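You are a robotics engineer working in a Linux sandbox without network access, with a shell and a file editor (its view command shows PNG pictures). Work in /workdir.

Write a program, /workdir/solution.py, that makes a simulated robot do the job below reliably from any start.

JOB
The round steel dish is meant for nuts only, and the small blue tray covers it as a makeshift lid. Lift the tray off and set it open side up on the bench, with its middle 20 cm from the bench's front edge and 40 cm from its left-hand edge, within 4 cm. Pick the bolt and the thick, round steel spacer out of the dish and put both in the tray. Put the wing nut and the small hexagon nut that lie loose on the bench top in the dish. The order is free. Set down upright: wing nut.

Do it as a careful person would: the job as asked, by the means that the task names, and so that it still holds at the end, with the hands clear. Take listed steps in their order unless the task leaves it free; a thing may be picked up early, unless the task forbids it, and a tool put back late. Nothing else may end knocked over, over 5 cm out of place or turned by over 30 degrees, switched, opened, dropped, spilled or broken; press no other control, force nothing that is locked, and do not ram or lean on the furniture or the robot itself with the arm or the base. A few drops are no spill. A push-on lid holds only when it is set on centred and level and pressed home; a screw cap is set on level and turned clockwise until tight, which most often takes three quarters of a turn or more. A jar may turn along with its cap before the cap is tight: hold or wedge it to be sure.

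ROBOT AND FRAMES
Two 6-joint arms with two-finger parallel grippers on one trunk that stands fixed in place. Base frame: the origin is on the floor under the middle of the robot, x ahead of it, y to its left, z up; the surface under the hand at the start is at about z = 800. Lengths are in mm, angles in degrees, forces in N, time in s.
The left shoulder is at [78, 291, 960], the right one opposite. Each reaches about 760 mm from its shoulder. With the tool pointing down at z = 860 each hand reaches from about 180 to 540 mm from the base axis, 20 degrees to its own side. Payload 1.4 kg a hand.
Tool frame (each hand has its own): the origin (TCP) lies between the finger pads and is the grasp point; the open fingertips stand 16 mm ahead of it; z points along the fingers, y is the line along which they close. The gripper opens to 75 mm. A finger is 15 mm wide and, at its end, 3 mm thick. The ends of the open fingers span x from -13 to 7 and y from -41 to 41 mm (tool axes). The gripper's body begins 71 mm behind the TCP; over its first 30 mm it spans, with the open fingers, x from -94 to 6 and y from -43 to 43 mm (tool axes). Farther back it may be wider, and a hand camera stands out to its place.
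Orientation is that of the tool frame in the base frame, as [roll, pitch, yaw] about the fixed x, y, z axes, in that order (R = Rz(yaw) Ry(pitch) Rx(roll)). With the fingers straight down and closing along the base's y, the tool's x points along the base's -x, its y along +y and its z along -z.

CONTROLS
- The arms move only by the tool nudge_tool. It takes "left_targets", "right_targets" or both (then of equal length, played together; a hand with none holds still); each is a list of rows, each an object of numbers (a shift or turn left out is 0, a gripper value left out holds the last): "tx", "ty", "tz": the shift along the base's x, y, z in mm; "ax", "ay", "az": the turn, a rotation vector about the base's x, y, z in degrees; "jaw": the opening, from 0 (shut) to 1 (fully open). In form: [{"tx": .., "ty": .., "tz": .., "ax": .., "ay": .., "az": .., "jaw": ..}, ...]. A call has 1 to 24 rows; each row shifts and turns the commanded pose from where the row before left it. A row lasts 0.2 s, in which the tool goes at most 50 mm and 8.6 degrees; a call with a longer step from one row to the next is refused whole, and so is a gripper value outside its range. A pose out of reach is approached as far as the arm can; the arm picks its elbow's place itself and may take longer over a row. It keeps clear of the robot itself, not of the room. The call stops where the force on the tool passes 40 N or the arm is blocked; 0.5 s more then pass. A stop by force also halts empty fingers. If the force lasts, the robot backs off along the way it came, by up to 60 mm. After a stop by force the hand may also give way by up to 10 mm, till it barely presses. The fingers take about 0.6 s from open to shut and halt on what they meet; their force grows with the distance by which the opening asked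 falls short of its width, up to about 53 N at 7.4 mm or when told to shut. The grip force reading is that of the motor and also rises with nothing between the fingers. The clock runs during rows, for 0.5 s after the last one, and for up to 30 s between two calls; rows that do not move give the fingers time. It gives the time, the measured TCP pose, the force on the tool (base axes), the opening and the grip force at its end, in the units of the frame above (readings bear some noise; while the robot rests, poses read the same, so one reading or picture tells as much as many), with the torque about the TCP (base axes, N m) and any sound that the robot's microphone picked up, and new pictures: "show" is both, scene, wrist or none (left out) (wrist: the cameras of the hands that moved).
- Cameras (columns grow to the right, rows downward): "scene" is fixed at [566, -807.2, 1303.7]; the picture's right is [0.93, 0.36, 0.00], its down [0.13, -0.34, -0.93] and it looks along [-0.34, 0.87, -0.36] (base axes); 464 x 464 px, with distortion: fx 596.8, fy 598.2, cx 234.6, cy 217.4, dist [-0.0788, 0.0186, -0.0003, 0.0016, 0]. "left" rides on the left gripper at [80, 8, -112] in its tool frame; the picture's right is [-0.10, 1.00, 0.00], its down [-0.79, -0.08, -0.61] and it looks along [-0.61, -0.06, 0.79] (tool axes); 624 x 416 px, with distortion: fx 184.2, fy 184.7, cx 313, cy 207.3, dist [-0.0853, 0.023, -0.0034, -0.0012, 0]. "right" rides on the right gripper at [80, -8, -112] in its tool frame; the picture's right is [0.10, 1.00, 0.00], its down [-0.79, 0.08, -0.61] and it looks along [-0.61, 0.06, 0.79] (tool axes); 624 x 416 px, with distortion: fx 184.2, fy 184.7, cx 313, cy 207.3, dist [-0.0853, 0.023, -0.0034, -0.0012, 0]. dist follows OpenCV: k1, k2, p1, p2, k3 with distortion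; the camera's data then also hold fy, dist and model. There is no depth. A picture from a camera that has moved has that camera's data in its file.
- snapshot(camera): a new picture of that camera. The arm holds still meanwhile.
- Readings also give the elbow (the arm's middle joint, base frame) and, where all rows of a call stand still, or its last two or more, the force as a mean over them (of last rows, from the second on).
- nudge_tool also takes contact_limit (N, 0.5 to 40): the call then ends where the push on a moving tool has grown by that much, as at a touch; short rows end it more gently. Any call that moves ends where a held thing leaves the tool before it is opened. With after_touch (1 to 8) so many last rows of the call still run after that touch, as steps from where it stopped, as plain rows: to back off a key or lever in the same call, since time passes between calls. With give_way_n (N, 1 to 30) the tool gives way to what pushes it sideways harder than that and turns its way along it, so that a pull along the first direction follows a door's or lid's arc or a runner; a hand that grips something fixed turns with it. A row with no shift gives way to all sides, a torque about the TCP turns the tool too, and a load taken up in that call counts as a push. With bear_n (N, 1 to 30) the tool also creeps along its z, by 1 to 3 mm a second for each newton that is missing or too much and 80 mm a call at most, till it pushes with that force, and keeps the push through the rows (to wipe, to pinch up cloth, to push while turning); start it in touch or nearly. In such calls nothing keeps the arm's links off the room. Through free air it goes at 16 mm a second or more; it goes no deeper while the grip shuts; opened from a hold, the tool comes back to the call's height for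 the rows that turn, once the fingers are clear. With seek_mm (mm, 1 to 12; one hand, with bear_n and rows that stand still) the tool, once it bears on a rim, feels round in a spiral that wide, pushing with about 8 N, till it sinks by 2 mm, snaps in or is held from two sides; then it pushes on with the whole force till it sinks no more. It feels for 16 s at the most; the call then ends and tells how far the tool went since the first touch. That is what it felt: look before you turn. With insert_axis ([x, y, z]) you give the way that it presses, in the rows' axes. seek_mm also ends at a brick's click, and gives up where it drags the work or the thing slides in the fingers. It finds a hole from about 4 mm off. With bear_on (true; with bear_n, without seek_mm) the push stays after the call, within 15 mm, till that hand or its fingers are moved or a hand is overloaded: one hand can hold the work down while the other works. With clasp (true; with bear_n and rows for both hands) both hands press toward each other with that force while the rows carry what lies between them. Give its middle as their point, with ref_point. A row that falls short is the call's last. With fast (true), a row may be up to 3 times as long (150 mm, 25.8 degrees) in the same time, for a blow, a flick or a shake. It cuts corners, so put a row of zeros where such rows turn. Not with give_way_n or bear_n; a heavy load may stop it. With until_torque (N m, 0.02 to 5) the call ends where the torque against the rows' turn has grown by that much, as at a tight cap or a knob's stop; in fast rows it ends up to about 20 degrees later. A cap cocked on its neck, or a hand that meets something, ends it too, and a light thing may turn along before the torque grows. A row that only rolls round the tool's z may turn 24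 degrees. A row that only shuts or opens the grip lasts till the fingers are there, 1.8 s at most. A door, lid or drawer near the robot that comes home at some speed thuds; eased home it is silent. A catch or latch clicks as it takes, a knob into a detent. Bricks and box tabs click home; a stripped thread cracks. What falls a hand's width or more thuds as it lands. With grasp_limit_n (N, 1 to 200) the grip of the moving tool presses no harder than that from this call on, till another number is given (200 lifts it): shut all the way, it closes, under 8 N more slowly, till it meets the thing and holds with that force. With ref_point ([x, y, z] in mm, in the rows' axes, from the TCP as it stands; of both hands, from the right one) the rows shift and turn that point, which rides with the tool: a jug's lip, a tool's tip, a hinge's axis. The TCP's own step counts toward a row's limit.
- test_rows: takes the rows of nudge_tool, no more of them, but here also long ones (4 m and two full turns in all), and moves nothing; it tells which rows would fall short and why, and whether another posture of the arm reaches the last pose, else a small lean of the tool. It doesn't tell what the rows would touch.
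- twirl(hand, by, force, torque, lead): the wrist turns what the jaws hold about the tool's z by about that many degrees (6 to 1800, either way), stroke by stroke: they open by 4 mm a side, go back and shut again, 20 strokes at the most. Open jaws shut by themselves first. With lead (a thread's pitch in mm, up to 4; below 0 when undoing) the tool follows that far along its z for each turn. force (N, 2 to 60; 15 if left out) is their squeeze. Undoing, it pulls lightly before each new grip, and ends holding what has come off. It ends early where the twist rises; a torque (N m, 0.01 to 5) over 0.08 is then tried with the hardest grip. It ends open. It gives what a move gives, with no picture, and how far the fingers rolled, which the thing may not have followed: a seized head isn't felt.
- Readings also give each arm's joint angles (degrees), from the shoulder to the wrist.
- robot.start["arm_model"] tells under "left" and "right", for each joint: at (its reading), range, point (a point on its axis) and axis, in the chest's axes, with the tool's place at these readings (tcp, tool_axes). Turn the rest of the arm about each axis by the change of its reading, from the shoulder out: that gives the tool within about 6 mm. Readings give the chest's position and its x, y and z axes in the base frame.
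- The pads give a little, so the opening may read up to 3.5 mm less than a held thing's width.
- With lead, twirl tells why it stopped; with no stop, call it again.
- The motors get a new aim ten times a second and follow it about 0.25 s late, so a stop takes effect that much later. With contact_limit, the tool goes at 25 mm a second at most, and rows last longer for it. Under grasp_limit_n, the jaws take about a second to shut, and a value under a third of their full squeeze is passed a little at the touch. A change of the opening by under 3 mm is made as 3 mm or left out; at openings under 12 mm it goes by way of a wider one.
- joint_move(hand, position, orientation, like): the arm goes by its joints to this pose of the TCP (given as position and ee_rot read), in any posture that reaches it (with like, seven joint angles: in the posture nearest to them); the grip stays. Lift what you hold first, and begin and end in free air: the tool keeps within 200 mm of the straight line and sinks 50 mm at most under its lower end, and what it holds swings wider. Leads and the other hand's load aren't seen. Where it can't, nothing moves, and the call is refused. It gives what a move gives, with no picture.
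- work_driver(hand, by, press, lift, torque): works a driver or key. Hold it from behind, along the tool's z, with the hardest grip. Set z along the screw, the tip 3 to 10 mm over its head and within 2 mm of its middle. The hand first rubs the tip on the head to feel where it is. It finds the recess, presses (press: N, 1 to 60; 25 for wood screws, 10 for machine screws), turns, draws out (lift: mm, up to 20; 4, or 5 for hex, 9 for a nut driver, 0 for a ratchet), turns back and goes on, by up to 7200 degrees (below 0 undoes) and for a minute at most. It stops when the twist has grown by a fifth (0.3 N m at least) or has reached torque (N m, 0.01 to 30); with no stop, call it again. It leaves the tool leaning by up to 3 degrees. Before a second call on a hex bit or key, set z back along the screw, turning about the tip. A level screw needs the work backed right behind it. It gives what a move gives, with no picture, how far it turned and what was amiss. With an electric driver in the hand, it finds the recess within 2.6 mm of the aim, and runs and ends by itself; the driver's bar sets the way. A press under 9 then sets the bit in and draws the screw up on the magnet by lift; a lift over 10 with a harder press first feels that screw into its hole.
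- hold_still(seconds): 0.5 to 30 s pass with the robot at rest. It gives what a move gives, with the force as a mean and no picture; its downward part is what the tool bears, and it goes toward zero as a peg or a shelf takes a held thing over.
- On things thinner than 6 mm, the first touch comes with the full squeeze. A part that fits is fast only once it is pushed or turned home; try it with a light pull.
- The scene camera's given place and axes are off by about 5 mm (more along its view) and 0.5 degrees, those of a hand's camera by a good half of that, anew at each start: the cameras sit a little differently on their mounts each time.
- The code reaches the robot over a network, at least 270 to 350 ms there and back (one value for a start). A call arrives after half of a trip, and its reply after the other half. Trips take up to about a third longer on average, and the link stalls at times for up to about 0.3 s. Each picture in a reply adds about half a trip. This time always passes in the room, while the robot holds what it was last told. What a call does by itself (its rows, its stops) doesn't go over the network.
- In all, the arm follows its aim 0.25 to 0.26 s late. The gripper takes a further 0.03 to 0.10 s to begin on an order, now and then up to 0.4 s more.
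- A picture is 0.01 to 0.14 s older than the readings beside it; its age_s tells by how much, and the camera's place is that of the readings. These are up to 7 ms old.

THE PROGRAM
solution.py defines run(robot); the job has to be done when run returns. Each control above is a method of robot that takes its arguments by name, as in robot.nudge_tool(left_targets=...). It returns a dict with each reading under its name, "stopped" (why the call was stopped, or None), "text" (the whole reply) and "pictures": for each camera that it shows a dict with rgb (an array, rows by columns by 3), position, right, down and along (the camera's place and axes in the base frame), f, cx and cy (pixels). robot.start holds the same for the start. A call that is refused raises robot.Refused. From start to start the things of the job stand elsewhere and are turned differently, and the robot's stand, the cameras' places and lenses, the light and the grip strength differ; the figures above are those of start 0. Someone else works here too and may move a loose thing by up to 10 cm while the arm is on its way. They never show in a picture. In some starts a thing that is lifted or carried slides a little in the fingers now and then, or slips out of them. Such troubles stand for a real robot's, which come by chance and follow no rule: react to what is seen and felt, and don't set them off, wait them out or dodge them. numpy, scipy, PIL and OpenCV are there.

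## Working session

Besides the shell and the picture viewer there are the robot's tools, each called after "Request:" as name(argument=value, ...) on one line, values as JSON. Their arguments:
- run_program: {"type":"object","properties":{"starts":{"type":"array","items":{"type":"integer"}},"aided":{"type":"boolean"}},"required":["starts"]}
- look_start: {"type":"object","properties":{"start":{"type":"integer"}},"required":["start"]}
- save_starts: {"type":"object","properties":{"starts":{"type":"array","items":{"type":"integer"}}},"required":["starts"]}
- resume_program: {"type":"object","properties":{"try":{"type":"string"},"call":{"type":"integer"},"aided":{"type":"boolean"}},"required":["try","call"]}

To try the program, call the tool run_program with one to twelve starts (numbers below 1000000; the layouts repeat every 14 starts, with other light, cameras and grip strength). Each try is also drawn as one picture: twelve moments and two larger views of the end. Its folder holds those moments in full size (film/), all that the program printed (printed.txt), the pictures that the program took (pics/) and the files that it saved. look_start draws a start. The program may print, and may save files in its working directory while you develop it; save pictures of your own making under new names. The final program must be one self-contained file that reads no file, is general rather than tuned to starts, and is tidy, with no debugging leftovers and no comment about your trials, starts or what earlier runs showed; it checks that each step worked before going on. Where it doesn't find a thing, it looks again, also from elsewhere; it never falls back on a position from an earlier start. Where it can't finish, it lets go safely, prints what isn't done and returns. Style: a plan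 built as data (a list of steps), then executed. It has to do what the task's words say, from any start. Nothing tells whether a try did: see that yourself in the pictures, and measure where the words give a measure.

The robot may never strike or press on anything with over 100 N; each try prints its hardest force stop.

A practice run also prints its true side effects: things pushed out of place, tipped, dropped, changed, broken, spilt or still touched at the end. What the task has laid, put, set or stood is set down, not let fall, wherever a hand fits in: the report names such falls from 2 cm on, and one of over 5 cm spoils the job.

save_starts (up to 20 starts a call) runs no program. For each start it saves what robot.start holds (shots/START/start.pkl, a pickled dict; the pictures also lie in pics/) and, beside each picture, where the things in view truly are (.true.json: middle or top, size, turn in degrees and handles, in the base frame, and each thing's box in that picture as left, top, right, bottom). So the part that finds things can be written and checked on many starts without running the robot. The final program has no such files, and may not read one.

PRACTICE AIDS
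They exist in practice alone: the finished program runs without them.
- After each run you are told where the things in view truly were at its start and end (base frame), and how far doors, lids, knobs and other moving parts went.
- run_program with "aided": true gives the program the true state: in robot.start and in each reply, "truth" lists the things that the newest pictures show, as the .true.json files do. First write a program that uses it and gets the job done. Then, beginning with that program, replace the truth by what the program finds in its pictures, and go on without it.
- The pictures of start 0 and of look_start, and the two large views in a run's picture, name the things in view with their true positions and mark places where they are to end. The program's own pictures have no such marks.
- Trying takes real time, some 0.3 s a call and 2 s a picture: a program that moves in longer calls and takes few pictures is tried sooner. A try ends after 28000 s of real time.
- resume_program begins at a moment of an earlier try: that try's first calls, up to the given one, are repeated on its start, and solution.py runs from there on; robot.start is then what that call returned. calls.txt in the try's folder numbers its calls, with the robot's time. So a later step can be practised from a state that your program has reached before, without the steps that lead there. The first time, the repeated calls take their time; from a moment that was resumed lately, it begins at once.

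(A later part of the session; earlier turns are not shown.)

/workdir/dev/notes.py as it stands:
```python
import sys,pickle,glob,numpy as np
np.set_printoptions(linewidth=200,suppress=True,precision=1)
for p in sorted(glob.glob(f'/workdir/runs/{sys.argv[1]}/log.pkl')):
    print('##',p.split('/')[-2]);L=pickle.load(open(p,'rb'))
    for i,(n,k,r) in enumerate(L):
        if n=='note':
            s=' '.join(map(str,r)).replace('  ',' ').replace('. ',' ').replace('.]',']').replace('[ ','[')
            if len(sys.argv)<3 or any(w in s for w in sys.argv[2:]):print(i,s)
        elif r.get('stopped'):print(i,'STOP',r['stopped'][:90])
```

Request:
run_program(starts=[68,69,70,71,72,73,74,75], aided=true)

```text
start 68: the program ran to its end; ended at 464 s after 205 calls; force stops 0; side effects: none; picture: runs/017_start68/film.png
truly, at the start (base frame, mm): fuse tray middle [512.0, 70.0, 850.0], turned -90.0 degrees; workbench top top [450.0, 10.0, 800.0], turned -90.0 degrees; bolt middle [512.0, 90.0, 823.0], turned -90.0 degrees; fuse tray top [512.0, 70.0, 845.0], turned -90.0 degrees; steel spacer middle [512.0, 40.0, 821.0], turned -90.0 degrees; wing nut middle [418.0, 249.0, 810.0], turned 147.0 degrees; nut dish top [512.0, 70.0, 814.0], turned -90.0 degrees; nut middle [562.0, 178.0, 804.0], turned -114.0 degrees; steel parts dish middle [512.0, 70.0, 821.0], turned -90.0 degrees; insulating tape middle [612.0, 240.0, 809.0], turned -90.0 degrees; sponge middle [500.0, -300.0, 816.0]; flat screwdriver middle [677.0, 60.0, 815.0], turned -94.0 degrees
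truly, at the end (base frame, mm): fuse tray middle [388.0, -90.0, 808.0], turned -120.0 degrees; workbench top top [450.0, 10.0, 800.0], turned -90.0 degrees; bolt middle [384.0, -112.0, 810.0], turned -106.0 degrees; fuse tray top [388.0, -90.0, 803.0], turned -120.0 degrees; steel spacer middle [410.0, -57.0, 811.0], turned -92.0 degrees; wing nut middle [513.0, 94.0, 824.0], turned 56.0 degrees; nut dish top [512.0, 70.0, 814.0], turned -90.0 degrees; nut middle [489.0, 70.0, 818.0], turned -112.0 degrees; mains lead plug middle [533.0, -400.0, 825.0], turned -90.0 degrees; sponge middle [500.0, -300.0, 816.0]; bench socket knob middle [570.0, -475.0, 832.0], turned to 45.0 degrees (shut -45.0, open 45.0); spare breaker middle [669.0, 470.0, 1065.0], turned -90.0 degrees; insulating tape middle [612.0, 240.0, 809.0], turned -90.0 degrees; fuse test button middle [698.0, -450.0, 876.0], slid to -0.0 (shut 0.0, open 4.0); heater dial middle [704.0, -290.0, 878.0], turned to 0.0 degrees (shut 0.0, open 270.0); steel parts dish middle [512.0, 70.0, 821.0], turned -90.0 degrees
truly, parts that move: third spare breaker switch turns from 0 (shut) to 76 (open) degrees: -0 at the start, -0 to -0 on the way, -0 at the end; second spare breaker switch turns from 0 (shut) to 76 (open) degrees: -0 at the start, -0 to -0 on the way, -0 at the end; bench socket knob turns from -45 (shut) to 45 (open) degrees: 45 at the start, 45 to 45 on the way, 45 at the end; fuse test button slides from 0 (shut) to 4 (open) mm: -0 at the start, -0 to -0 on the way, -0 at the end; heater dial turns from 0 (shut) to 270 (open) degrees: 0 at the start, 0 to 0 on the way, 0 at the end; fan start button slides from 0 (shut) to 4 (open) mm: -0 at the start, -0 to -0 on the way, -0 at the end; top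 middle parts cabinet drawer slides from 0 (shut) to 125 (open) mm: 0 at the start, 0 to 0 on the way, 0 at the end; fan stop button slides from 0 (shut) to 4 (open) mm: -0 at the start, -0 to -0 on the way, -0 at the end
Moving the bolt into the tray: dev slip
Moving the spacer into the tray: dev slip
Moving the hexagon nut into the dish: dev slip
Moving the wing nut into the dish: dev slip
All done.

start 69: the program ran to its end; ended at 966 s after 327 calls; force stops 0; side effects: wing nut1 tipped; wing nut1 was dropped, not set down; wing nut was let fall 6 cm into its place; picture: runs/017_start69/film.png
truly, at the start (base frame, mm): fuse tray middle [553.0, 70.0, 850.0], turned -90.0 degrees; workbench top top [550.0, 10.0, 800.0], turned -90.0 degrees; bolt middle [553.0, 90.0, 823.0], turned -90.0 degrees; fuse tray top [553.0, 70.0, 845.0], turned -90.0 degrees; steel spacer middle [553.0, 40.0, 821.0], turned -90.0 degrees; wing nut middle [536.0, 170.0, 810.0], turned -163.0 degrees; nut dish top [553.0, 70.0, 814.0], turned -90.0 degrees; nut middle [517.0, 212.0, 804.0], turned -57.0 degrees; steel parts dish middle [553.0, 70.0, 821.0], turned -90.0 degrees; insulating tape middle [653.0, 240.0, 809.0], turned -90.0 degrees; sponge middle [600.0, -300.0, 816.0]
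truly, at the end (base frame, mm): fuse tray middle [488.0, -94.0, 808.0], turned -80.0 degrees; workbench top top [550.0, 10.0, 800.0], turned -90.0 degrees; bolt middle [495.0, -81.0, 809.0], turned 103.0 degrees; fuse tray top [488.0, -94.0, 803.0], turned -80.0 degrees; steel spacer middle [494.0, -130.0, 811.0], turned -55.0 degrees; wing nut middle [548.0, 147.0, 806.0], turned 157.0 degrees; nut dish top [553.0, 70.0, 814.0], turned -90.0 degrees; nut middle [531.0, 77.0, 818.0], turned -106.0 degrees; sponge middle [600.0, -300.0, 816.0]; mains lead plug middle [633.0, -400.0, 825.0], turned -90.0 degrees; bench socket knob middle [670.0, -475.0, 832.0], turned to 45.0 degrees (shut -45.0, open 45.0); insulating tape middle [653.0, 240.0, 809.0], turned -90.0 degrees; mains lead connector middle [578.0, -706.0, 810.0], turned 0.0 degrees
truly, parts that move: bench socket knob turns from -45 (shut) to 45 (open) degrees: 45 at the start, 45 to 45 on the way, 45 at the end; fan start button slides from 0 (shut) to 4 (open) mm: -0 at the start, -0 to -0 on the way, -0 at the end; fan stop button slides from 0 (shut) to 4 (open) mm: -0 at the start, -0 to -0 on the way, -0 at the end; heater dial turns from 0 (shut) to 270 (open) degrees: 0 at the start, 0 to 0 on the way, 0 at the end; bottom middle parts cabinet drawer slides from 0 (shut) to 125 (open) mm: 0 at the start, 0 to 0 on the way, 0 at the end; bottom left parts cabinet drawer slides from 0 (shut) to 125 (open) mm: 0 at the start, 0 to 0 on the way, 0 at the end; top left parts cabinet drawer slides from 0 (shut) to 125 (open) mm: 0 at the start, 0 to 0 on the way, 0 at the end
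Moving the bolt into the tray: dev slip
Moving the spacer into the tray: dev slip
Moving the hexagon nut into the dish: dev slip
Moving the wing nut into the dish: dev slip
Moving the wing nut into the dish: the wing nut is not in sight
Moving the wing nut into the dish: the wing nut is not in sight
Moving the wing nut into the dish: the wing nut is not in sight
Not done: the wing nut into the dish

start 70: the program ran to its end; ended at 2882 s after 917 calls; force stops 0; side effects: stock spacer1 tipped; picture: runs/017_start70/film.png
truly, at the start (base frame, mm): fuse tray middle [353.0, 70.0, 850.0], turned -90.0 degrees; workbench top top [450.0, 10.0, 800.0], turned -90.0 degrees; bolt middle [353.0, 90.0, 823.0], turned -90.0 degrees; fuse tray top [353.0, 70.0, 845.0], turned -90.0 degrees; wing nut middle [227.0, 158.0, 810.0], turned 104.0 degrees; nut dish top [353.0, 70.0, 814.0], turned -90.0 degrees; nut middle [403.0, 175.0, 804.0], turned 29.0 degrees; steel parts dish middle [353.0, 70.0, 821.0], turned -90.0 degrees; insulating tape middle [453.0, 240.0, 809.0], turned -90.0 degrees; flat screwdriver middle [518.0, 60.0, 815.0], turned -94.0 degrees; cross screwdriver middle [573.0, 50.0, 815.0], turned -82.0 degrees; sponge middle [500.0, -300.0, 816.0]
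truly, at the end (base frame, mm): fuse tray middle [378.0, -84.0, 824.0], turned -161.0 degrees; workbench top top [450.0, 10.0, 800.0], turned -90.0 degrees; bolt middle [404.0, -60.0, 820.0], turned -155.0 degrees; fuse tray top [376.0, -85.0, 819.0], turned -161.0 degrees; wing nut middle [352.0, 43.0, 824.0], turned 93.0 degrees; nut dish top [352.0, 69.0, 814.0], turned -89.0 degrees; nut middle [331.0, 68.0, 818.0], turned 34.0 degrees; mains lead plug middle [533.0, -400.0, 825.0], turned -90.0 degrees; sponge middle [500.0, -300.0, 816.0]; insulating tape middle [453.0, 240.0, 809.0], turned -90.0 degrees; bench socket knob middle [570.0, -475.0, 832.0], turned to 45.0 degrees (shut -45.0, open 45.0); mains lead connector middle [478.0, -706.0, 810.0], turned 0.0 degrees; steel parts dish middle [352.0, 69.0, 821.0], turned -89.0 degrees; fuse test button middle [698.0, -450.0, 876.0], slid to -0.0 (shut 0.0, open 4.0); heater dial middle [704.0, -290.0, 878.0], turned to 0.0 degrees (shut 0.0, open 270.0); flat screwdriver middle [518.0, 60.0, 815.0], turned -94.0 degrees
truly, parts that move: third spare breaker switch turns from 0 (shut) to 76 (open) degrees: -0 at the start, -0 to -0 on the way, -0 at the end; second spare breaker switch turns from 0 (shut) to 76 (open) degrees: -0 at the start, -0 to -0 on the way, -0 at the end; bench socket knob turns from -45 (shut) to 45 (open) degrees: 45 at the start, 45 to 45 on the way, 45 at the end; fuse test button slides from 0 (shut) to 4 (open) mm: -0 at the start, -0 to -0 on the way, -0 at the end; fan start button slides from 0 (shut) to 4 (open) mm: -0 at the start, -0 to -0 on the way, -0 at the end; top middle parts cabinet drawer slides from 0 (shut) to 125 (open) mm: 0 at the start, 0 to 0 on the way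, 0 at the end; bottom middle parts cabinet drawer slides from 0 (shut) to 125 (open) mm: 0 at the start, 0 to 0 on the way, 0 at the end; fan stop button slides from 0 (shut) to 4 (open) mm: -0 at the start, -0 to -0 on the way, -0 at the end
Moving the bolt into the tray: dev slip
Moving the bolt into the tray: the fingers do not hold it
Moving the bolt into the tray: the fingers do not hold it
Moving the bolt into the tray: the fingers do not hold it
Moving the spacer into the tray: dev slip
Moving the spacer into the tray: the spacer is not in sight
Moving the spacer into the tray: the spacer is not in sight
Moving the spacer into the tray: the spacer is not in sight
Moving the spacer into the tray: the spacer is not in sight
Moving the spacer into the tray: the fingers do not hold it
Moving the spacer into the tray: the fingers do not hold it
Moving the spacer into the tray: the spacer is not in sight
Moving the spacer into the tray: the spacer is not in sight
Moving the hexagon nut into the dish: dev slip
Moving the wing nut into the dish: dev slip
Not done: the tray onto the bench; the bolt into the tray; the spacer into the tray

start 71: the program ran to its end; ended at 1133 s after 340 calls; force stops 0; side effects: stock spacer1 tipped; picture: runs/017_start71/film.png
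truly, at the start (base frame, mm): fuse tray middle [418.0, -30.0, 850.0], turned -90.0 degrees; workbench top top [550.0, -90.0, 800.0], turned -90.0 degrees; fuse tray top [418.0, -30.0, 845.0], turned -90.0 degrees; steel spacer middle [418.0, -60.0, 821.0], turned -90.0 degrees; wing nut middle [408.0, 139.0, 810.0], turned -83.0 degrees; nut dish top [418.0, -30.0, 814.0], turned -90.0 degrees; nut middle [478.0, 79.0, 804.0], turned -19.0 degrees; steel parts dish middle [418.0, -30.0, 821.0], turned -90.0 degrees; insulating tape middle [518.0, 140.0, 809.0], turned -90.0 degrees; flat screwdriver middle [583.0, -40.0, 815.0], turned -94.0 degrees; cross screwdriver middle [638.0, -50.0, 815.0], turned -82.0 degrees; sponge middle [600.0, -400.0, 816.0]
truly, at the end (base frame, mm): fuse tray middle [481.0, -196.0, 808.0], turned -81.0 degrees; workbench top top [550.0, -90.0, 800.0], turned -90.0 degrees; bolt middle [470.0, -191.0, 811.0], turned -72.0 degrees; fuse tray top [481.0, -196.0, 803.0], turned -81.0 degrees; steel spacer middle [463.0, -155.0, 814.0], turned -164.0 degrees; wing nut middle [419.0, -5.0, 824.0], turned -118.0 degrees; nut dish top [418.0, -30.0, 814.0], turned -90.0 degrees; nut middle [394.0, -30.0, 818.0], turned -19.0 degrees; sponge middle [600.0, -400.0, 816.0]; mains lead plug middle [633.0, -500.0, 825.0], turned -90.0 degrees; insulating tape middle [518.0, 140.0, 809.0], turned -90.0 degrees; bench socket knob middle [670.0, -575.0, 832.0], turned to 45.0 degrees (shut -45.0, open 45.0); steel parts dish middle [418.0, -30.0, 821.0], turned -90.0 degrees
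truly, parts that move: bench socket knob turns from -45 (shut) to 45 (open) degrees: 45 at the start, 45 to 45 on the way, 45 at the end; third spare breaker switch turns from 0 (shut) to 76 (open) degrees: -0 at the start, -0 to -0 on the way, -0 at the end; fourth spare breaker switch turns from 0 (shut) to 76 (open) degrees: -0 at the start, -0 to -0 on the way, -0 at the end; fan start button slides from 0 (shut) to 4 (open) mm: -0 at the start, -0 to -0 on the way, -0 at the end; fan stop button slides from 0 (shut) to 4 (open) mm: -0 at the start, -0 to -0 on the way, -0 at the end; heater dial turns from 0 (shut) to 270 (open) degrees: 0 at the start, 0 to 0 on the way, 0 at the end; bottom right parts cabinet drawer slides from 0 (shut) to 125 (open) mm: 0 at the start, 0 to 0 on the way, 0 at the end; fan wheel turns from 0 (shut) to 360 (open) degrees: 0 at the start, 0 to 0 on the way, 0 at the end
Moving the bolt into the tray: dev slip
Moving the bolt into the tray: there is no clear way
Moving the bolt into the tray: the bolt is not in sight
Moving the spacer into the tray: dev slip
Moving the spacer into the tray: the spacer is not in sight
Moving the hexagon nut into the dish: dev slip
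Moving the wing nut into the dish: dev slip
Moving the bolt into the tray: there is no clear way
All done.

start 72: the program ran to its end; ended at 1460 s after 540 calls; force stops 0; side effects: stock spacer1 tipped; wing nut1 tipped; picture: runs/017_start72/film.png
truly, at the start (base frame, mm): fuse tray middle [424.0, 20.0, 850.0], turned -90.0 degrees; workbench top top [500.0, -40.0, 800.0], turned -90.0 degrees; fuse tray top [424.0, 20.0, 845.0], turned -90.0 degrees; wing nut middle [316.0, 159.0, 810.0], turned 37.0 degrees; nut dish top [424.0, 20.0, 814.0], turned -90.0 degrees; nut middle [368.0, 199.0, 804.0], turned 146.0 degrees; steel parts dish middle [424.0, 20.0, 821.0], turned -90.0 degrees; insulating tape middle [524.0, 190.0, 809.0], turned -90.0 degrees; flat screwdriver middle [589.0, 10.0, 815.0], turned -94.0 degrees; cross screwdriver middle [644.0, 0.0, 815.0], turned -82.0 degrees
truly, at the end (base frame, mm): fuse tray middle [440.0, -138.0, 808.0], turned -90.0 degrees; workbench top top [500.0, -40.0, 800.0], turned -90.0 degrees; bolt middle [441.0, -161.0, 809.0], turned -66.0 degrees; fuse tray top [440.0, -138.0, 803.0], turned -90.0 degrees; steel spacer middle [445.0, -109.0, 814.0], turned -155.0 degrees; wing nut middle [463.0, -5.0, 819.0], turned 32.0 degrees; nut dish top [425.0, 20.0, 814.0], turned -90.0 degrees; nut middle [403.0, 21.0, 818.0], turned 147.0 degrees; sponge middle [550.0, -350.0, 816.0]; mains lead plug middle [583.0, -450.0, 825.0], turned -90.0 degrees; insulating tape middle [524.0, 190.0, 809.0], turned -90.0 degrees; bench socket knob middle [620.0, -525.0, 832.0], turned to 45.0 degrees (shut -45.0, open 45.0); steel parts dish middle [425.0, 20.0, 821.0], turned -90.0 degrees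; mains lead connector middle [528.0, -756.0, 810.0], turned 0.0 degrees
truly, parts that move: fourth spare breaker switch turns from 0 (shut) to 76 (open) degrees: -0 at the start, -0 to -0 on the way, -0 at the end; third spare breaker switch turns from 0 (shut) to 76 (open) degrees: -0 at the start, -0 to -0 on the way, -0 at the end; second spare breaker switch turns from 0 (shut) to 76 (open) degrees: -0 at the start, -0 to -0 on the way, -0 at the end; bench socket knob turns from -45 (shut) to 45 (open) degrees: 45 at the start, 45 to 45 on the way, 45 at the end; top left parts cabinet drawer slides from 0 (shut) to 125 (open) mm: 0 at the start, 0 to 0 on the way, 0 at the end; fan start button slides from 0 (shut) to 4 (open) mm: -0 at the start, -0 to -0 on the way, -0 at the end; fan stop button slides from 0 (shut) to 4 (open) mm: -0 at the start, -0 to -0 on the way, -0 at the end; heater dial turns from 0 (shut) to 270 (open) degrees: 0 at the start, 0 to 0 on the way, 0 at the end
Moving the bolt into the tray: dev slip
Moving the spacer into the tray: dev slip
Moving the hexagon nut into the dish: dev slip
Moving the wing nut into the dish: dev slip
Moving the wing nut into the dish: it does not stay where it is seen
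Moving the wing nut into the dish: the fingers do not hold it
Moving the wing nut into the dish: the fingers do not hold it
Moving the wing nut into the dish: the fingers do not hold it
Moving the wing nut into the dish: the fingers do not hold it
Moving the wing nut into the dish: the fingers do not hold it
Moving the wing nut into the dish: the fingers do not hold it
Moving the wing nut into the dish: the fingers do not hold it
Moving the wing nut into the dish: the fingers do not hold it
Not done: the wing nut into the dish

start 73: the program ran to its end; ended at 1762 s after 649 calls; force stops 0; side effects: stock spacer1 tipped; picture: runs/017_start73/film.png
truly, at the start (base frame, mm): fuse tray middle [434.0, 20.0, 850.0], turned -90.0 degrees; workbench top top [550.0, -40.0, 800.0], turned -90.0 degrees; bolt middle [434.0, 40.0, 823.0], turned -90.0 degrees; fuse tray top [434.0, 20.0, 845.0], turned -90.0 degrees; wing nut middle [354.0, 183.0, 810.0], turned 170.0 degrees; nut middle [368.0, 124.0, 804.0], turned -126.0 degrees; steel parts dish middle [434.0, 20.0, 821.0], turned -90.0 degrees; insulating tape middle [534.0, 190.0, 809.0], turned -90.0 degrees; flat screwdriver middle [599.0, 10.0, 815.0], turned -94.0 degrees; cross screwdriver middle [654.0, 0.0, 815.0], turned -82.0 degrees
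truly, at the end (base frame, mm): fuse tray middle [489.0, -141.0, 808.0], turned -90.0 degrees; workbench top top [550.0, -40.0, 800.0], turned -90.0 degrees; bolt middle [488.0, -163.0, 813.0], turned -70.0 degrees; fuse tray top [489.0, -141.0, 803.0], turned -90.0 degrees; steel spacer middle [491.0, -33.0, 810.0], turned 62.0 degrees; wing nut middle [426.0, 44.0, 824.0], turned 179.0 degrees; nut dish top [429.0, 19.0, 814.0], turned -95.0 degrees; nut middle [405.0, 20.0, 818.0], turned -117.0 degrees; sponge middle [600.0, -350.0, 816.0]; insulating tape middle [534.0, 190.0, 809.0], turned -90.0 degrees; mains lead plug middle [633.0, -450.0, 825.0], turned -90.0 degrees; bench socket knob middle [670.0, -525.0, 832.0], turned to 45.0 degrees (shut -45.0, open 45.0)
truly, parts that move: bench socket knob turns from -45 (shut) to 45 (open) degrees: 45 at the start, 45 to 45 on the way, 45 at the end; fan start button slides from 0 (shut) to 4 (open) mm: -0 at the start, -0 to -0 on the way, -0 at the end; fan stop button slides from 0 (shut) to 4 (open) mm: -0 at the start, -0 to -0 on the way, -0 at the end; heater dial turns from 0 (shut) to 270 (open) degrees: 0 at the start, 0 to 0 on the way, 0 at the end
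Moving the bolt into the tray: dev slip
Moving the spacer into the tray: dev slip
Moving the spacer into the tray: it does not stay where it is seen
Moving the spacer into the tray: there is no clear way
Moving the spacer into the tray: it does not stay where it is seen
Moving the spacer into the tray: it does not stay where it is seen
Moving the spacer into the tray: it does not stay where it is seen
Moving the hexagon nut into the dish: dev slip
Moving the wing nut into the dish: dev slip
Moving the spacer into the tray: there is no clear way
Moving the spacer into the tray: it does not stay where it is seen
Moving the spacer into the tray: it does not stay where it is seen
Moving the spacer into the tray: stopped in row 6 (right hand): the held thing left the tool; the commanded pose is now the measured one
Moving the spacer into the tray: the fingers do not hold it
Moving the spacer into the tray: there is no clear way
Moving the spacer into the tray: there is no clear way
Moving the spacer into the tray: there is no clear way
Moving the spacer into the tray: it does not stay where it is seen
Moving the spacer into the tray: there is no clear way
Moving the spacer into the tray: there is no clear way
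Moving the spacer into the tray: there is no clear way
Not done: the spacer into the tray

start 74: the program ran to its end; ended at 3658 s after 922 calls; force stops 0; side effects: wing nut1 was dropped, not set down; wing nut was let fall 5 cm into its place; picture: runs/017_start74/film.png
truly, at the start (base frame, mm): fuse tray middle [373.0, 20.0, 850.0], turned -90.0 degrees; workbench top top [450.0, -40.0, 800.0], turned -90.0 degrees; fuse tray top [373.0, 20.0, 845.0], turned -90.0 degrees; steel spacer middle [373.0, -10.0, 821.0], turned -90.0 degrees; wing nut middle [227.0, 156.0, 810.0], turned -154.0 degrees; nut dish top [373.0, 20.0, 814.0], turned -90.0 degrees; nut middle [255.0, 200.0, 804.0], turned -24.0 degrees; steel parts dish middle [373.0, 20.0, 821.0], turned -90.0 degrees; insulating tape middle [473.0, 190.0, 809.0], turned -90.0 degrees; flat screwdriver middle [538.0, 10.0, 815.0], turned -94.0 degrees; cross screwdriver middle [593.0, 0.0, 815.0], turned -82.0 degrees; sponge middle [500.0, -350.0, 816.0]
truly, at the end (base frame, mm): fuse tray middle [390.0, -139.0, 808.0], turned -90.0 degrees; workbench top top [450.0, -40.0, 800.0], turned -90.0 degrees; bolt middle [390.0, -167.0, 813.0], turned -69.0 degrees; fuse tray top [390.0, -139.0, 803.0], turned -90.0 degrees; steel spacer middle [389.0, -114.0, 811.0], turned -90.0 degrees; wing nut middle [320.0, 89.0, 810.0], turned -156.0 degrees; nut dish top [373.0, 20.0, 814.0], turned -90.0 degrees; nut middle [349.0, 21.0, 818.0], turned -89.0 degrees; sponge middle [500.0, -350.0, 816.0]; mains lead plug middle [533.0, -450.0, 825.0], turned -90.0 degrees; insulating tape middle [473.0, 190.0, 809.0], turned -90.0 degrees; bench socket knob middle [570.0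, -525.0, 832.0], turned to 45.0 degrees (shut -45.0, open 45.0); spare breaker middle [669.0, 420.0, 1065.0], turned -90.0 degrees; spare breaker middle [669.0, 480.0, 1065.0], turned -90.0 degrees; fuse test button middle [698.0, -500.0, 876.0], slid to -0.0 (shut 0.0, open 4.0); heater dial middle [704.0, -340.0, 878.0], turned to 0.0 degrees (shut 0.0, open 270.0)
truly, parts that move: fourth spare breaker switch turns from 0 (shut) to 76 (open) degrees: -0 at the start, -0 to -0 on the way, -0 at the end; third spare breaker switch turns from 0 (shut) to 76 (open) degrees: -0 at the start, -0 to -0 on the way, -0 at the end; second spare breaker switch turns from 0 (shut) to 76 (open) degrees: -0 at the start, -0 to -0 on the way, -0 at the end; bench socket knob turns from -45 (shut) to 45 (open) degrees: 45 at the start, 45 to 45 on the way, 45 at the end; fuse test button slides from 0 (shut) to 4 (open) mm: -0 at the start, -0 to -0 on the way, -0 at the end; heater dial turns from 0 (shut) to 270 (open) degrees: 0 at the start, 0 to 0 on the way, 0 at the end; top left parts cabinet drawer slides from 0 (shut) to 125 (open) mm: 0 at the start, 0 to 0 on the way, 0 at the end; fan start button slides from 0 (shut) to 4 (open) mm: -0 at the start, -0 to -0 on the way, -0 at the end
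Moving the bolt into the tray: dev slip
Moving the spacer into the tray: dev slip
Moving the hexagon nut into the dish: dev slip
Moving the wing nut into the dish: dev slip
Moving the wing nut into the dish: it does not stay where it is seen
Moving the wing nut into the dish: it does not stay where it is seen
Moving the wing nut into the dish: it does not stay where it is seen
Moving the wing nut into the dish: it does not stay where it is seen
Moving the wing nut into the dish: it does not stay where it is seen
Moving the wing nut into the dish: it does not stay where it is seen
Moving the wing nut into the dish: it does not stay where it is seen
Moving the wing nut into the dish: it does not stay where it is seen
Moving the wing nut into the dish: it does not stay where it is seen
Moving the wing nut into the dish: it does not stay where it is seen
Moving the wing nut into the dish: it does not stay where it is seen
Moving the wing nut into the dish: it does not stay where it is seen
Moving the wing nut into the dish: it does not stay where it is seen
Moving the wing nut into the dish: it does not stay where it is seen
Moving the wing nut into the dish: it does not stay where it is seen
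Moving the wing nut into the dish: it does not stay where it is seen
Moving the wing nut into the dish: it does not stay where it is seen
Not done: the wing nut into the dish

start 75: the program ran to its end; ended at 1339 s after 459 calls; force stops 0; side effects: nut was let fall 4 cm into its place; picture: runs/017_start75/film.png
truly, at the start (base frame, mm): fuse tray middle [512.0, 20.0, 850.0], turned -90.0 degrees; workbench top top [500.0, -40.0, 800.0], turned -90.0 degrees; fuse tray top [512.0, 20.0, 845.0], turned -90.0 degrees; steel spacer middle [512.0, -10.0, 821.0], turned -90.0 degrees; wing nut middle [432.0, 167.0, 810.0], turned -31.0 degrees; nut middle [493.0, 187.0, 804.0], turned -149.0 degrees; steel parts dish middle [512.0, 20.0, 821.0], turned -90.0 degrees; sponge middle [550.0, -350.0, 816.0]; insulating tape middle [612.0, 190.0, 809.0], turned -90.0 degrees; flat screwdriver middle [677.0, 10.0, 815.0], turned -94.0 degrees; mains lead plug middle [583.0, -450.0, 825.0], turned -90.0 degrees
truly, at the end (base frame, mm): fuse tray middle [441.0, -139.0, 808.0], turned -90.0 degrees; workbench top top [500.0, -40.0, 800.0], turned -90.0 degrees; bolt middle [438.0, -115.0, 813.0], turned -65.0 degrees; fuse tray top [441.0, -139.0, 803.0], turned -90.0 degrees; steel spacer middle [441.0, -162.0, 811.0], turned -120.0 degrees; wing nut middle [509.0, 11.0, 824.0], turned 174.0 degrees; nut dish top [504.0, 15.0, 814.0], turned -107.0 degrees; nut middle [454.0, 2.0, 818.0], turned 112.0 degrees; sponge middle [550.0, -350.0, 816.0]; mains lead plug middle [583.0, -450.0, 825.0], turned -90.0 degrees; bench socket knob middle [620.0, -525.0, 832.0], turned to 45.0 degrees (shut -45.0, open 45.0); spare breaker middle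 [719.0, 420.0, 1065.0], turned -90.0 degrees; insulating tape middle [612.0, 190.0, 809.0], turned -90.0 degrees; mains lead connector middle [528.0, -756.0, 810.0], turned 0.0 degrees
truly, parts that move: third spare breaker switch turns from 0 (shut) to 76 (open) degrees: -0 at the start, -0 to -0 on the way, -0 at the end; second spare breaker switch turns from 0 (shut) to 76 (open) degrees: -0 at the start, -0 to -0 on the way, -0 at the end; bench socket knob turns from -45 (shut) to 45 (open) degrees: 45 at the start, 45 to 45 on the way, 45 at the end; fourth spare breaker switch turns from 0 (shut) to 76 (open) degrees: -0 at the start, -0 to -0 on the way, -0 at the end; fan start button slides from 0 (shut) to 4 (open) mm: -0 at the start, -0 to -0 on the way, -0 at the end; fan stop button slides from 0 (shut) to 4 (open) mm: -0 at the start, -0 to -0 on the way, -0 at the end; heater dial turns from 0 (shut) to 270 (open) degrees: 0 at the start, 0 to 0 on the way, 0 at the end; bottom left parts cabinet drawer slides from 0 (shut) to 125 (open) mm: 0 at the start, 0 to 0 on the way, 0 at the end
Moving the bolt into the tray: dev slip
Moving the bolt into the tray: there is no clear way
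Moving the bolt into the tray: the fingers do not hold it
Moving the bolt into the tray: the fingers do not hold it
Moving the bolt into the tray: the fingers do not hold it
Moving the bolt into the tray: there is no clear way
Moving the spacer into the tray: dev slip
Moving the hexagon nut into the dish: dev slip
Moving the hexagon nut into the dish: there is no clear way
Moving the wing nut into the dish: dev slip
Moving the wing nut into the dish: the fingers do not hold it
Moving the wing nut into the dish: the fingers do not hold it
Moving the wing nut into the dish: the fingers do not hold it
Moving the wing nut into the dish: the fingers do not hold it
Moving the wing nut into the dish: the fingers do not hold it
Moving the wing nut into the dish: the fingers do not hold it
Moving the wing nut into the dish: the fingers do not hold it
Moving the wing nut into the dish: the fingers do not hold it
All done.
```

```bash
cd /workdir/dev && export OMP_NUM_THREADS=1 OPENBLAS_NUM_THREADS=1 && python3 notes.py '017_*' LANDED | cut -c1-170; python3 notes.py 017_start74 'wing' | cut -c1-150 | sed -n 1,32p
```

```text
## 017_start68
83 LANDED bolt {'centre': [444.0, -28.0, 813.0], 'yaw': -65.0, 'tilt': 120, 'foot_top_z': [796.0, 831.0]}
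129 LANDED spacer {'centre': [504.0, 28.0, 821.0], 'yaw': -84.0, 'tilt': 0, 'foot_top_z': [814.0, 829.0]}
177 LANDED hexagon nut {'centre': [487.0, 70.0, 818.0], 'yaw': -114.0, 'tilt': 0, 'foot_top_z': [814.0, 822.0]}
215 LANDED wing nut {'centre': [474.0, 193.0, 810.0], 'yaw': 106.0, 'tilt': 0, 'foot_top_z': [800.0, 819.0]}
## 017_start69
84 LANDED bolt {'centre': [473.0, 39.0, 805.0], 'yaw': 125.0, 'tilt': 172, 'foot_top_z': [793.0, 818.0]}
131 LANDED spacer {'centre': [558.0, -49.0, 810.0], 'yaw': 75.0, 'tilt': 90, 'foot_top_z': [797.0, 824.0]}
175 LANDED hexagon nut {'centre': [528.0, 96.0, 818.0], 'yaw': -75.0, 'tilt': 0, 'foot_top_z': [814.0, 822.0]}
218 LANDED wing nut {'centre': [548.0, 147.0, 806.0], 'yaw': 157.0, 'tilt': 90, 'foot_top_z': [800.0, 812.0]}
## 017_start70
82 LANDED bolt {'centre': [377.0, 15.0, 839.0], 'yaw': -77.0, 'tilt': 71, 'foot_top_z': [810.0, 868.0]}
254 LANDED spacer {'centre': [398.0, -118.0, 814.0], 'yaw': -139.0, 'tilt': 90, 'foot_top_z': [804.0, 825.0]}
1060 LANDED hexagon nut {'centre': [348.0, 92.0, 818.0], 'yaw': 30.0, 'tilt': 0, 'foot_top_z': [814.0, 822.0]}
1101 LANDED wing nut {'centre': [236.0, 156.0, 810.0], 'yaw': 98.0, 'tilt': 0, 'foot_top_z': [800.0, 819.0]}
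## 017_start71
81 LANDED bolt {'centre': [467.0, -181.0, 811.0], 'yaw': -71.0, 'tilt': 60, 'foot_top_z': [797.0, 826.0]}
203 LANDED spacer {'centre': [463.0, -155.0, 814.0], 'yaw': -164.0, 'tilt': 90, 'foot_top_z': [800.0, 829.0]}
276 LANDED hexagon nut {'centre': [473.0, 81.0, 804.0], 'yaw': -19.0, 'tilt': 0, 'foot_top_z': [800.0, 808.0]}
321 LANDED wing nut {'centre': [367.0, 150.0, 810.0], 'yaw': -94.0, 'tilt': 0, 'foot_top_z': [800.0, 819.0]}
## 017_start72
81 LANDED bolt {'centre': [437.0, -124.0, 809.0], 'yaw': -46.0, 'tilt': 172, 'foot_top_z': [797.0, 822.0]}
119 LANDED spacer {'centre': [446.0, -103.0, 815.0], 'yaw': -166.0, 'tilt': 90, 'foot_top_z': [801.0, 828.0]}
166 LANDED hexagon nut {'centre': [402.0, 49.0, 818.0], 'yaw': 147.0, 'tilt': 0, 'foot_top_z': [814.0, 822.0]}
206 LANDED wing nut {'centre': [436.0, 32.0, 819.0], 'yaw': 73.0, 'tilt': 114, 'foot_top_z': [810.0, 829.0]}
## 017_start73
87 LANDED bolt {'centre': [432.0, 36.0, 823.0], 'yaw': -90.0, 'tilt': 0, 'foot_top_z': [814.0, 831.0]}
127 LANDED spacer {'centre': [511.0, -32.0, 811.0], 'yaw': 31.0, 'tilt': 90, 'foot_top_z': [796.0, 826.0]}
394 LANDED hexagon nut {'centre': [315.0, 145.0, 804.0], 'yaw': -123.0, 'tilt': 0, 'foot_top_z': [800.0, 808.0]}
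436 LANDED wing nut {'centre': [356.0, 182.0, 810.0], 'yaw': 169.0, 'tilt': 0, 'foot_top_z': [800.0, 819.0]}
634 STOP stopped in row 6 (right hand): the held thing left the tool; the commanded pose is now the
## 017_start74
78 LANDED bolt {'centre': [372.0, 39.0, 823.0], 'yaw': -90.0, 'tilt': 0, 'foot_top_z': [814.0, 831.0]}
121 LANDED spacer {'centre': [371.0, -12.0, 821.0], 'yaw': -90.0, 'tilt': 0, 'foot_top_z': [814.0, 829.0]}
164 LANDED hexagon nut {'centre': [313.0, 110.0, 804.0], 'yaw': -89.0, 'tilt': 0, 'foot_top_z': [800.0, 808.0]}
213 LANDED wing nut {'centre': [320.0, 89.0, 810.0], 'yaw': -156.0, 'tilt': 0, 'foot_top_z': [800.0, 819.0]}
## 017_start75
94 LANDED bolt {'centre': [505.0, -23.0, 823.0], 'yaw': -17.0, 'tilt': 0, 'foot_top_z': [814.0, 831.0]}
257 LANDED spacer {'centre': [445.0, -155.0, 811.0], 'yaw': -120.0, 'tilt': 0, 'foot_top_z': [804.0, 819.0]}
301 LANDED hexagon nut {'centre': [469.0, -6.0, 818.0], 'yaw': 132.0, 'tilt': 0, 'foot_top_z': [814.0, 822.0]}
347 LANDED wing nut {'centre': [475.0, 87.0, 851.0], 'yaw': -75.0, 'tilt': 3, 'foot_top_z': [841.0, 862.0]}
## 017_start74
42 spot wing nut n12 r450 1.43 k0 [227 157 800] 26 err [-0.5 -0  0 ] -0 tilt 0 5.9s
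201 spot wing nut n1 r18 1.19 k0 [227 156 800] 25 err [0.2 -0.9 0 ] -1 tilt 0 0.4s
210 pick wing nut left [25 0 0] (0, 0, 0.5) open 32 gap 11.6 cost 1
211 SLIP wing nut 9
213 LANDED wing nut {'centre': [320.0, 89.0, 810.0], 'yaw': -156.0, 'tilt': 0, 'foot_top_z': [800.0, 819.0]}
220 spot wing nut n2 r170 1.14 k0 [321 90 800] 24 err [0.5 -0.5 0 ] -0 tilt 0 9.0s
225 spot wing nut n1 r18 NOT near [321 90 800] 0.2s
226 spot wing nut n1 r130 NOT near [321 90 800] 4.7s
231 spot wing nut n2 r170 1.03 k0 [323 90 800] 24 err [2.4 -0.6 0 ] -0 tilt 0 9.1s
234 spot wing nut n1 r18 NOT near [323 90 800] 0.2s
235 spot wing nut n1 r130 NOT near [323 90 800] 4.7s
240 spot wing nut n2 r170 1.11 k0 [323 90 800] 26 err [2.4 -0.3 0 ] 2 tilt 0 8.2s
243 spot wing nut n1 r18 NOT near [323 90 800] 0.2s
244 spot wing nut n1 r130 NOT near [323 90 800] 4.7s
249 spot wing nut n2 r170 0.98 k0 [323 90 800] 24 err [2.1 -0.3 0 ] -0 tilt 0 7.9s
252 spot wing nut n1 r18 NOT near [323 90 800] 0.2s
253 spot wing nut n1 r130 NOT near [323 90 800] 5.0s
258 spot wing nut n2 r170 1.03 k0 [323 90 800] 24 err [2 -0.7 0 ] -0 tilt 0 8.5s
261 spot wing nut n1 r18 NOT near [323 90 800] 0.2s
262 spot wing nut n1 r130 NOT near [323 90 800] 4.6s
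267 spot wing nut n2 r170 0.97 k0 [322 90 800] 24 err [1.6 -0.3 0 ] -0 tilt 0 7.7s
270 spot wing nut n1 r18 NOT near [322 90 800] 0.2s
271 spot wing nut n1 r130 NOT near [322 90 800] 4.1s
276 spot wing nut n2 r170 1.20 k0 [323 90 800] 24 err [1.8 -0.4 0 ] -0 tilt 0 8.2s
283 spot wing nut n2 r170 1.09 k0 [322 91 800] 26 err [1.5 0 0 ] 2 tilt 0 8.1s
286 spot wing nut n1 r18 NOT near [322 91 800] 0.2s
287 spot wing nut n1 r130 NOT near [322 91 800] 4.5s
292 spot wing nut n2 r170 1.04 k0 [323 90 800] 24 err [1.7 -0.7 0 ] -0 tilt 0 7.4s
295 spot wing nut n1 r18 NOT near [323 90 800] 0.1s
296 spot wing nut n1 r130 NOT near [323 90 800] 3.4s
301 spot wing nut n2 r170 1.03 k0 [323 90 800] 24 err [2 -0.7 0 ] -0 tilt 0 7.3s
```

```bash
cd /workdir/dev && export OMP_NUM_THREADS=1 OPENBLAS_NUM_THREADS=1 && python3 notes.py 017_start72 'wing' | cut -c1-130 | sed -n 5,42p; python3 notes.py 017_start75 'wing' | cut -c1-130 | sed -n 5,32p
```

```text
204 SLIP wing nut 10
206 LANDED wing nut {'centre': [436.0, 32.0, 819.0], 'yaw': 73.0, 'tilt': 114, 'foot_top_z': [810.0, 829.0]}
213 spot wing nut n2 r170 1.05 k2 [435 33 814] 344 err [-0.6 -0.6 4 ] -89 tilt 114 10.9s
216 spot wing nut n1 r18 1.03 k2 [436 33 814] 343 err [0.3 -0.2 4 ] 90 tilt 114 0.8s
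225 pick wing nut left [73 0 0] (-2, 0, 0.5) open 35 gap 12.5 cost 18
235 spot wing nut n1 r18 0.71 k2 [286 -47 800] 175 err [-1.4 -10.4  0 ] 49 tilt 90 0.8s
238 spot wing nut n1 r18 1.15 k2 [294 -36 800] 218 err [5.8 0.4 0 ] -88 tilt 90 0.9s
243 spot wing nut n1 r18 NOT near [294 -36 800] 1.2s
244 spot wing nut n1 r130 NOT near [294 -36 800] 2.8s
249 spot wing nut n2 r170 NOT near [294 -36 800] 9.7s
256 spot wing nut n3 r170 NOT near [426 24 800] 12.2s
261 spot wing nut n2 r170 NOT near [440 -139 800] 9.2s
266 spot wing nut n2 r170 NOT near [339 162 800] 6.8s
271 spot wing nut n2 r170 0.72 k1 [294 -45 800] 259 err [7.1 -8.7 0 ] -47 tilt 90 9.9s
276 spot wing nut n1 r18 0.67 k1 [297 -55 800] 289 err [9.3 -18.6  0 ] -17 tilt 90 0.8s
279 spot wing nut n1 r18 NOT near [297 -55 800] 0.8s
280 spot wing nut n1 r130 NOT near [297 -55 800] 3.0s
285 spot wing nut n2 r170 0.72 k0 [291 -31 800] 163 err [3.9 6 0 ] 37 tilt 90 8.8s
288 spot wing nut n1 r18 0.91 k2 [292 -35 800] 221 err [4.9 1.2 0 ] -85 tilt 90 0.6s
293 spot wing nut n1 r18 NOT near [292 -35 800] 1.0s
294 spot wing nut n1 r130 NOT near [292 -35 800] 2.8s
299 spot wing nut n2 r170 0.77 k1 [288 -32 800] 177 err [0.3 4.5 0 ] 51 tilt 90 8.1s
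306 spot wing nut n2 r170 NOT near [304 24 800] 7.7s
313 spot wing nut n3 r170 0.84 k1 [288 -32 800] 177 err [0.2 4.5 0 ] 51 tilt 90 11.6s
316 spot wing nut n1 r18 0.89 k2 [293 -35 800] 221 err [5.7 1.2 0 ] -85 tilt 90 0.7s
319 spot wing nut n1 r18 0.66 k2 [291 -35 800] 222 err [3.4 1.3 0 ] -84 tilt 90 0.8s
325 pick wing nut right [42 -30 14] (10, 0, 0) open 57 gap 6.2 cost 50
332 spot wing nut n2 r170 0.81 k2 [285 -29 800] 189 err [2.1 -1.4 4 ] -89 tilt 114 8.0s
335 spot wing nut n1 r18 0.79 k1 [286 -25 800] 13 err [3.6 2.7 4 ] -86 tilt 114 0.6s
342 pick wing nut right [13 10 0] (-8, 0, 0.5) open 32 gap 13.8 cost 9
351 spot wing nut n1 r18 0.79 k2 [427 46 814] 248 err [-1.6 2.2 4 ] -84 tilt 114 0.5s
354 spot wing nut n1 r18 0.77 k2 [430 43 814] 242 err [1.1 -0.7 4 ] 90 tilt 114 0.6s
361 pick wing nut right [62 -40 -0] (10, 0, 0) open 57 gap 6.2 cost 29
368 spot wing nut n2 r170 0.97 k2 [427 53 814] 203 err [3.1 1.6 0 ] -89 tilt 90 9.1s
384 spot wing nut n1 r18 0.59 k2 [442 51 814] 284 err [18.4 -0.3 0 ] -8 tilt 90 0.6s
387 spot wing nut n1 r18 0.85 k2 [428 54 814] 192 err [3.6 2.6 0 ] 80 tilt 90 0.6s
390 spot wing nut n1 r18 NOT near [428 54 814] 0.6s
391 spot wing nut n1 r130 NOT near [428 54 814] 5.4s
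345 SLIP wing nut 18
347 LANDED wing nut {'centre': [475.0, 87.0, 851.0], 'yaw': -75.0, 'tilt': 3, 'foot_top_z': [841.0, 862.0]}
354 spot wing nut n2 r170 NOT near [482 66 800] 9.3s
361 spot wing nut n3 r170 0.90 k0 [495 96 800] 171 err [0.2 0.1 0 ] 1 tilt 0 10.1s
364 spot wing nut n1 r18 0.85 k0 [495 96 800] 175 err [0.5 0.1 0 ] 5 tilt 0 0.7s
371 pick wing nut left [-5 -15 -0] (0, 0, 0.5) open 32 gap 3.2 cost 63
378 spot wing nut n2 r170 1.01 k2 [497 113 800] 30 err [-1.4 -0.9 4 ] -90 tilt 114 8.1s
381 spot wing nut n1 r18 0.55 k2 [494 118 800] 19 err [-4.3 4  4 ] 79 tilt 114 0.6s
388 pick wing nut left [-71 -40  0] (-2, 0, 0.5) open 35 gap 11.0 cost 40
398 spot wing nut n1 r18 0.81 k2 [336 -1 800] 60 err [-1.2 -1.5 4 ] -89 tilt 114 0.8s
401 spot wing nut n1 r18 0.87 k2 [337 -1 800] 57 err [-0.1 -1.8 4 ] 88 tilt 114 0.7s
406 pick wing nut left [-123 -40  0] (10, 0, 0) open 57 gap 5.5 cost 28
413 spot wing nut n2 r170 0.76 k2 [326 -5 800] 85 err [0.1 -2.8 0 ] 87 tilt 90 7.7s
416 spot wing nut n1 r18 0.72 k2 [325 -3 800] 101 err [-0.7 -1  0 ] -77 tilt 90 0.7s
421 pick wing nut left [-79 -40  0] (10, 0, 0) open 57 gap 0.0 cost 30
428 spot wing nut n2 r170 0.95 k2 [343 -18 800] 63 err [-1.1 -2.2 4 ] 89 tilt 114 6.2s
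431 spot wing nut n1 r18 0.93 k2 [344 -18 800] 62 err [0 -1.3 4 ] 88 tilt 114 0.6s
437 pick wing nut left [-118 -40  -0] (10, 0, 0) open 57 gap 0.0 cost 28
444 spot wing nut n2 r170 1.03 k2 [343 -20 800] 63 err [-0 -1.7 4 ] 90 tilt 114 7.5s
484 spot wing nut n1 r18 0.91 k2 [343 -17 800] 62 err [0.1 1.1 4 ] 88 tilt 114 0.6s
489 pick wing nut left [-118 -40  -0] (10, 0, 0) open 57 gap 0.0 cost 28
496 spot wing nut n2 r170 0.98 k2 [343 -20 800] 63 err [-0.1 -1.4 4 ] 90 tilt 114 7.1s
499 spot wing nut n1 r18 0.93 k2 [344 -19 800] 62 err [0.6 -0.7 4 ] 88 tilt 114 0.7s
505 pick wing nut left [-118 -40  0] (10, 0, 0) open 57 gap 0.0 cost 28
512 spot wing nut n2 r170 1.03 k2 [341 -19 800] 62 err [-0.4 -2  4 ] 89 tilt 114 7.5s
515 spot wing nut n1 r18 0.87 k2 [341 -19 800] 62 err [-0.4 -1.2 4 ] 89 tilt 114 0.6s
521 pick wing nut left [-118 -40  -0] (10, 0, 0) open 57 gap 6.2 cost 28
528 spot wing nut n2 r170 0.92 k2 [335 -20 800] 99 err [1.6 -2.7 0 ] 89 tilt 90 7.8s
```

```bash
cd /workdir/dev && export OMP_NUM_THREADS=1 OPENBLAS_NUM_THREADS=1 && for s in 70 71 75; do python3 notes.py 017_start$s 'bolt' | cut -c1-130 | sed -n '1p;6,26p'; done
```

```text
## 017_start70
82 LANDED bolt {'centre': [377.0, 15.0, 839.0], 'yaw': -77.0, 'tilt': 71, 'foot_top_z': [810.0, 868.0]}
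89 spot bolt n2 r170 NOT near [384 -22 800] 18.8s
96 spot bolt n3 r170 0.74 k2 [379 15 814] 110 err [2.6 0.7 4 ] 7 tilt 71 21.0s
101 spot bolt n1 r18 NOT near [379 15 814] 0.6s
102 spot bolt n1 r130 NOT near [379 15 814] 9.1s
107 spot bolt n2 r170 1.00 k2 [379 14 814] 110 err [2.8 -1.1 4 ] 7 tilt 71 15.7s
110 spot bolt n1 r18 NOT near [379 14 814] 0.6s
111 spot bolt n1 r130 NOT near [379 14 814] 9.3s
116 spot bolt n2 r170 0.97 k2 [379 14 814] 110 err [2.6 -0.9 4 ] 7 tilt 71 16.9s
119 spot bolt n1 r18 0.63 k2 [378 15 814] 110 err [1.7 0.3 4 ] 7 tilt 71 0.6s
127 pick bolt left [-70 -20  7] (10, 0, 1.5) open 30 gap 17.6 cost 68
134 spot bolt n2 r170 1.02 k2 [378 13 814] 113 err [2.3 -0.5 3 ] 5 tilt 68 19.0s
137 spot bolt n1 r18 NOT near [378 13 814] 0.4s
138 spot bolt n1 r130 NOT near [378 13 814] 9.6s
143 spot bolt n2 r170 0.91 k2 [378 14 814] 113 err [2.7 0 3 ] 5 tilt 68 16.9s
146 spot bolt n1 r18 NOT near [378 14 814] 0.5s
147 spot bolt n1 r130 NOT near [378 14 814] 9.3s
152 spot bolt n2 r170 0.90 k2 [379 13 814] 114 err [2.9 -0.5 3 ] 6 tilt 68 17.2s
155 spot bolt n1 r18 NOT near [379 13 814] 0.5s
156 spot bolt n1 r130 NOT near [379 13 814] 9.4s
161 spot bolt n2 r170 0.94 k2 [378 13 814] 114 err [2.5 -0.1 3 ] 6 tilt 68 17.6s
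## 017_start71
81 LANDED bolt {'centre': [467.0, -181.0, 811.0], 'yaw': -71.0, 'tilt': 60, 'foot_top_z': [797.0, 826.0]}
88 spot bolt n2 r170 NOT near [485 -190 800] 13.6s
95 spot bolt n3 r170 0.73 k0 [573 -58 800] 78 err [106.5 122.2  3 ] -31 tilt 60 23.4s
98 spot bolt n1 r18 NOT near [573 -58 800] 0.8s
99 spot bolt n1 r130 NOT near [573 -58 800] 6.2s
104 spot bolt n2 r170 NOT near [573 -58 800] 10.6s
111 spot bolt n3 r170 0.76 k0 [574 -58 800] 81 err [107.3 121.5  3 ] -29 tilt 60 25.6s
114 spot bolt n1 r18 NOT near [574 -58 800] 0.7s
115 spot bolt n1 r130 NOT near [574 -58 800] 5.7s
120 spot bolt n2 r170 NOT near [574 -58 800] 11.6s
127 spot bolt n3 r170 0.74 k0 [574 -57 800] 82 err [106.8 121.9  3 ] -27 tilt 60 25.0s
130 spot bolt n1 r18 NOT near [574 -57 800] 0.8s
131 spot bolt n1 r130 0.74 k0 [644 -137 800] 273 err [176.5 42.5  3 ] -16 tilt 60 6.5s
138 spot bolt n2 r170 NOT near [571 -58 800] 11.0s
145 spot bolt n3 r170 NOT near [573 -58 800] 17.2s
150 spot bolt n2 r170 NOT near [418 -28 800] 15.6s
155 spot bolt n2 r170 NOT near [488 -187 800] 14.7s
160 spot bolt n2 r170 NOT near [389 111 800] 11.1s
165 spot bolt n2 r170 NOT near [390 -89 800] 15.4s
170 spot bolt n2 r170 NOT near [391 -289 800] 11.3s
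176 spot bolt n2 r170 NOT near [559 112 800] 8.5s
## 017_start75
81 spot bolt n2 r170 1.14 k0 [508 38 814] 87 err [-4.2 1.5 0 ] -3 tilt 0 17.8s
84 spot bolt n1 r18 1.00 k0 [512 39 814] 93 err [0.2 2.2 0 ] 3 tilt 0 0.7s
91 pick bolt left [-87 -30  0] (3, 0, 1.5) open 30 gap 8.3 cost 22
92 SLIP bolt 6
94 LANDED bolt {'centre': [505.0, -23.0, 823.0], 'yaw': -17.0, 'tilt': 0, 'foot_top_z': [814.0, 831.0]}
101 spot bolt n2 r170 0.82 k0 [509 -23 814] 168 err [4.7 2.7 0 ] 5 tilt 0 17.0s
104 spot bolt n1 r18 NOT near [509 -23 814] 0.5s
105 spot bolt n1 r130 NOT near [509 -23 814] 9.7s
110 spot bolt n2 r170 NOT near [509 -23 814] 17.2s
117 spot bolt n3 r170 1.18 k0 [505 -22 814] 165 err [-0.5 1.9 0 ] 2 tilt 0 24.6s
121 spot bolt n1 r18 0.92 k0 [504 -21 814] 167 err [-0.6 2.4 0 ] 4 tilt 0 0.6s
124 spot bolt n1 r18 0.71 k0 [503 -24 814] 157 err [-1.8 -1.1 0 ] -5 tilt 0 0.7s
127 spot bolt n1 r18 NOT near [503 -24 814] 0.5s
128 spot bolt n1 r130 NOT near [503 -24 814] 9.9s
133 spot bolt n2 r170 0.99 k0 [504 -22 814] 162 err [-1.4 0.4 0 ] -1 tilt 0 16.0s
140 spot bolt n2 r170 1.09 k0 [504 -22 814] 162 err [-1.5 0.7 0 ] -1 tilt 0 16.5s
143 spot bolt n1 r18 0.57 k2 [498 -23 814] 154 err [-7 -0.2 0 ] -9 tilt 0 0.7s
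147 spot bolt n1 r18 NOT near [498 -23 814] 0.6s
148 spot bolt n1 r130 NOT near [498 -23 814] 9.3s
154 spot bolt n2 r170 0.92 k0 [503 -23 814] 160 err [-1.8 -0.9 0 ] -3 tilt 0 16.2s
157 spot bolt n1 r18 0.92 k0 [505 -21 814] 165 err [-0.3 1.5 0 ] 2 tilt 0 0.5s
```

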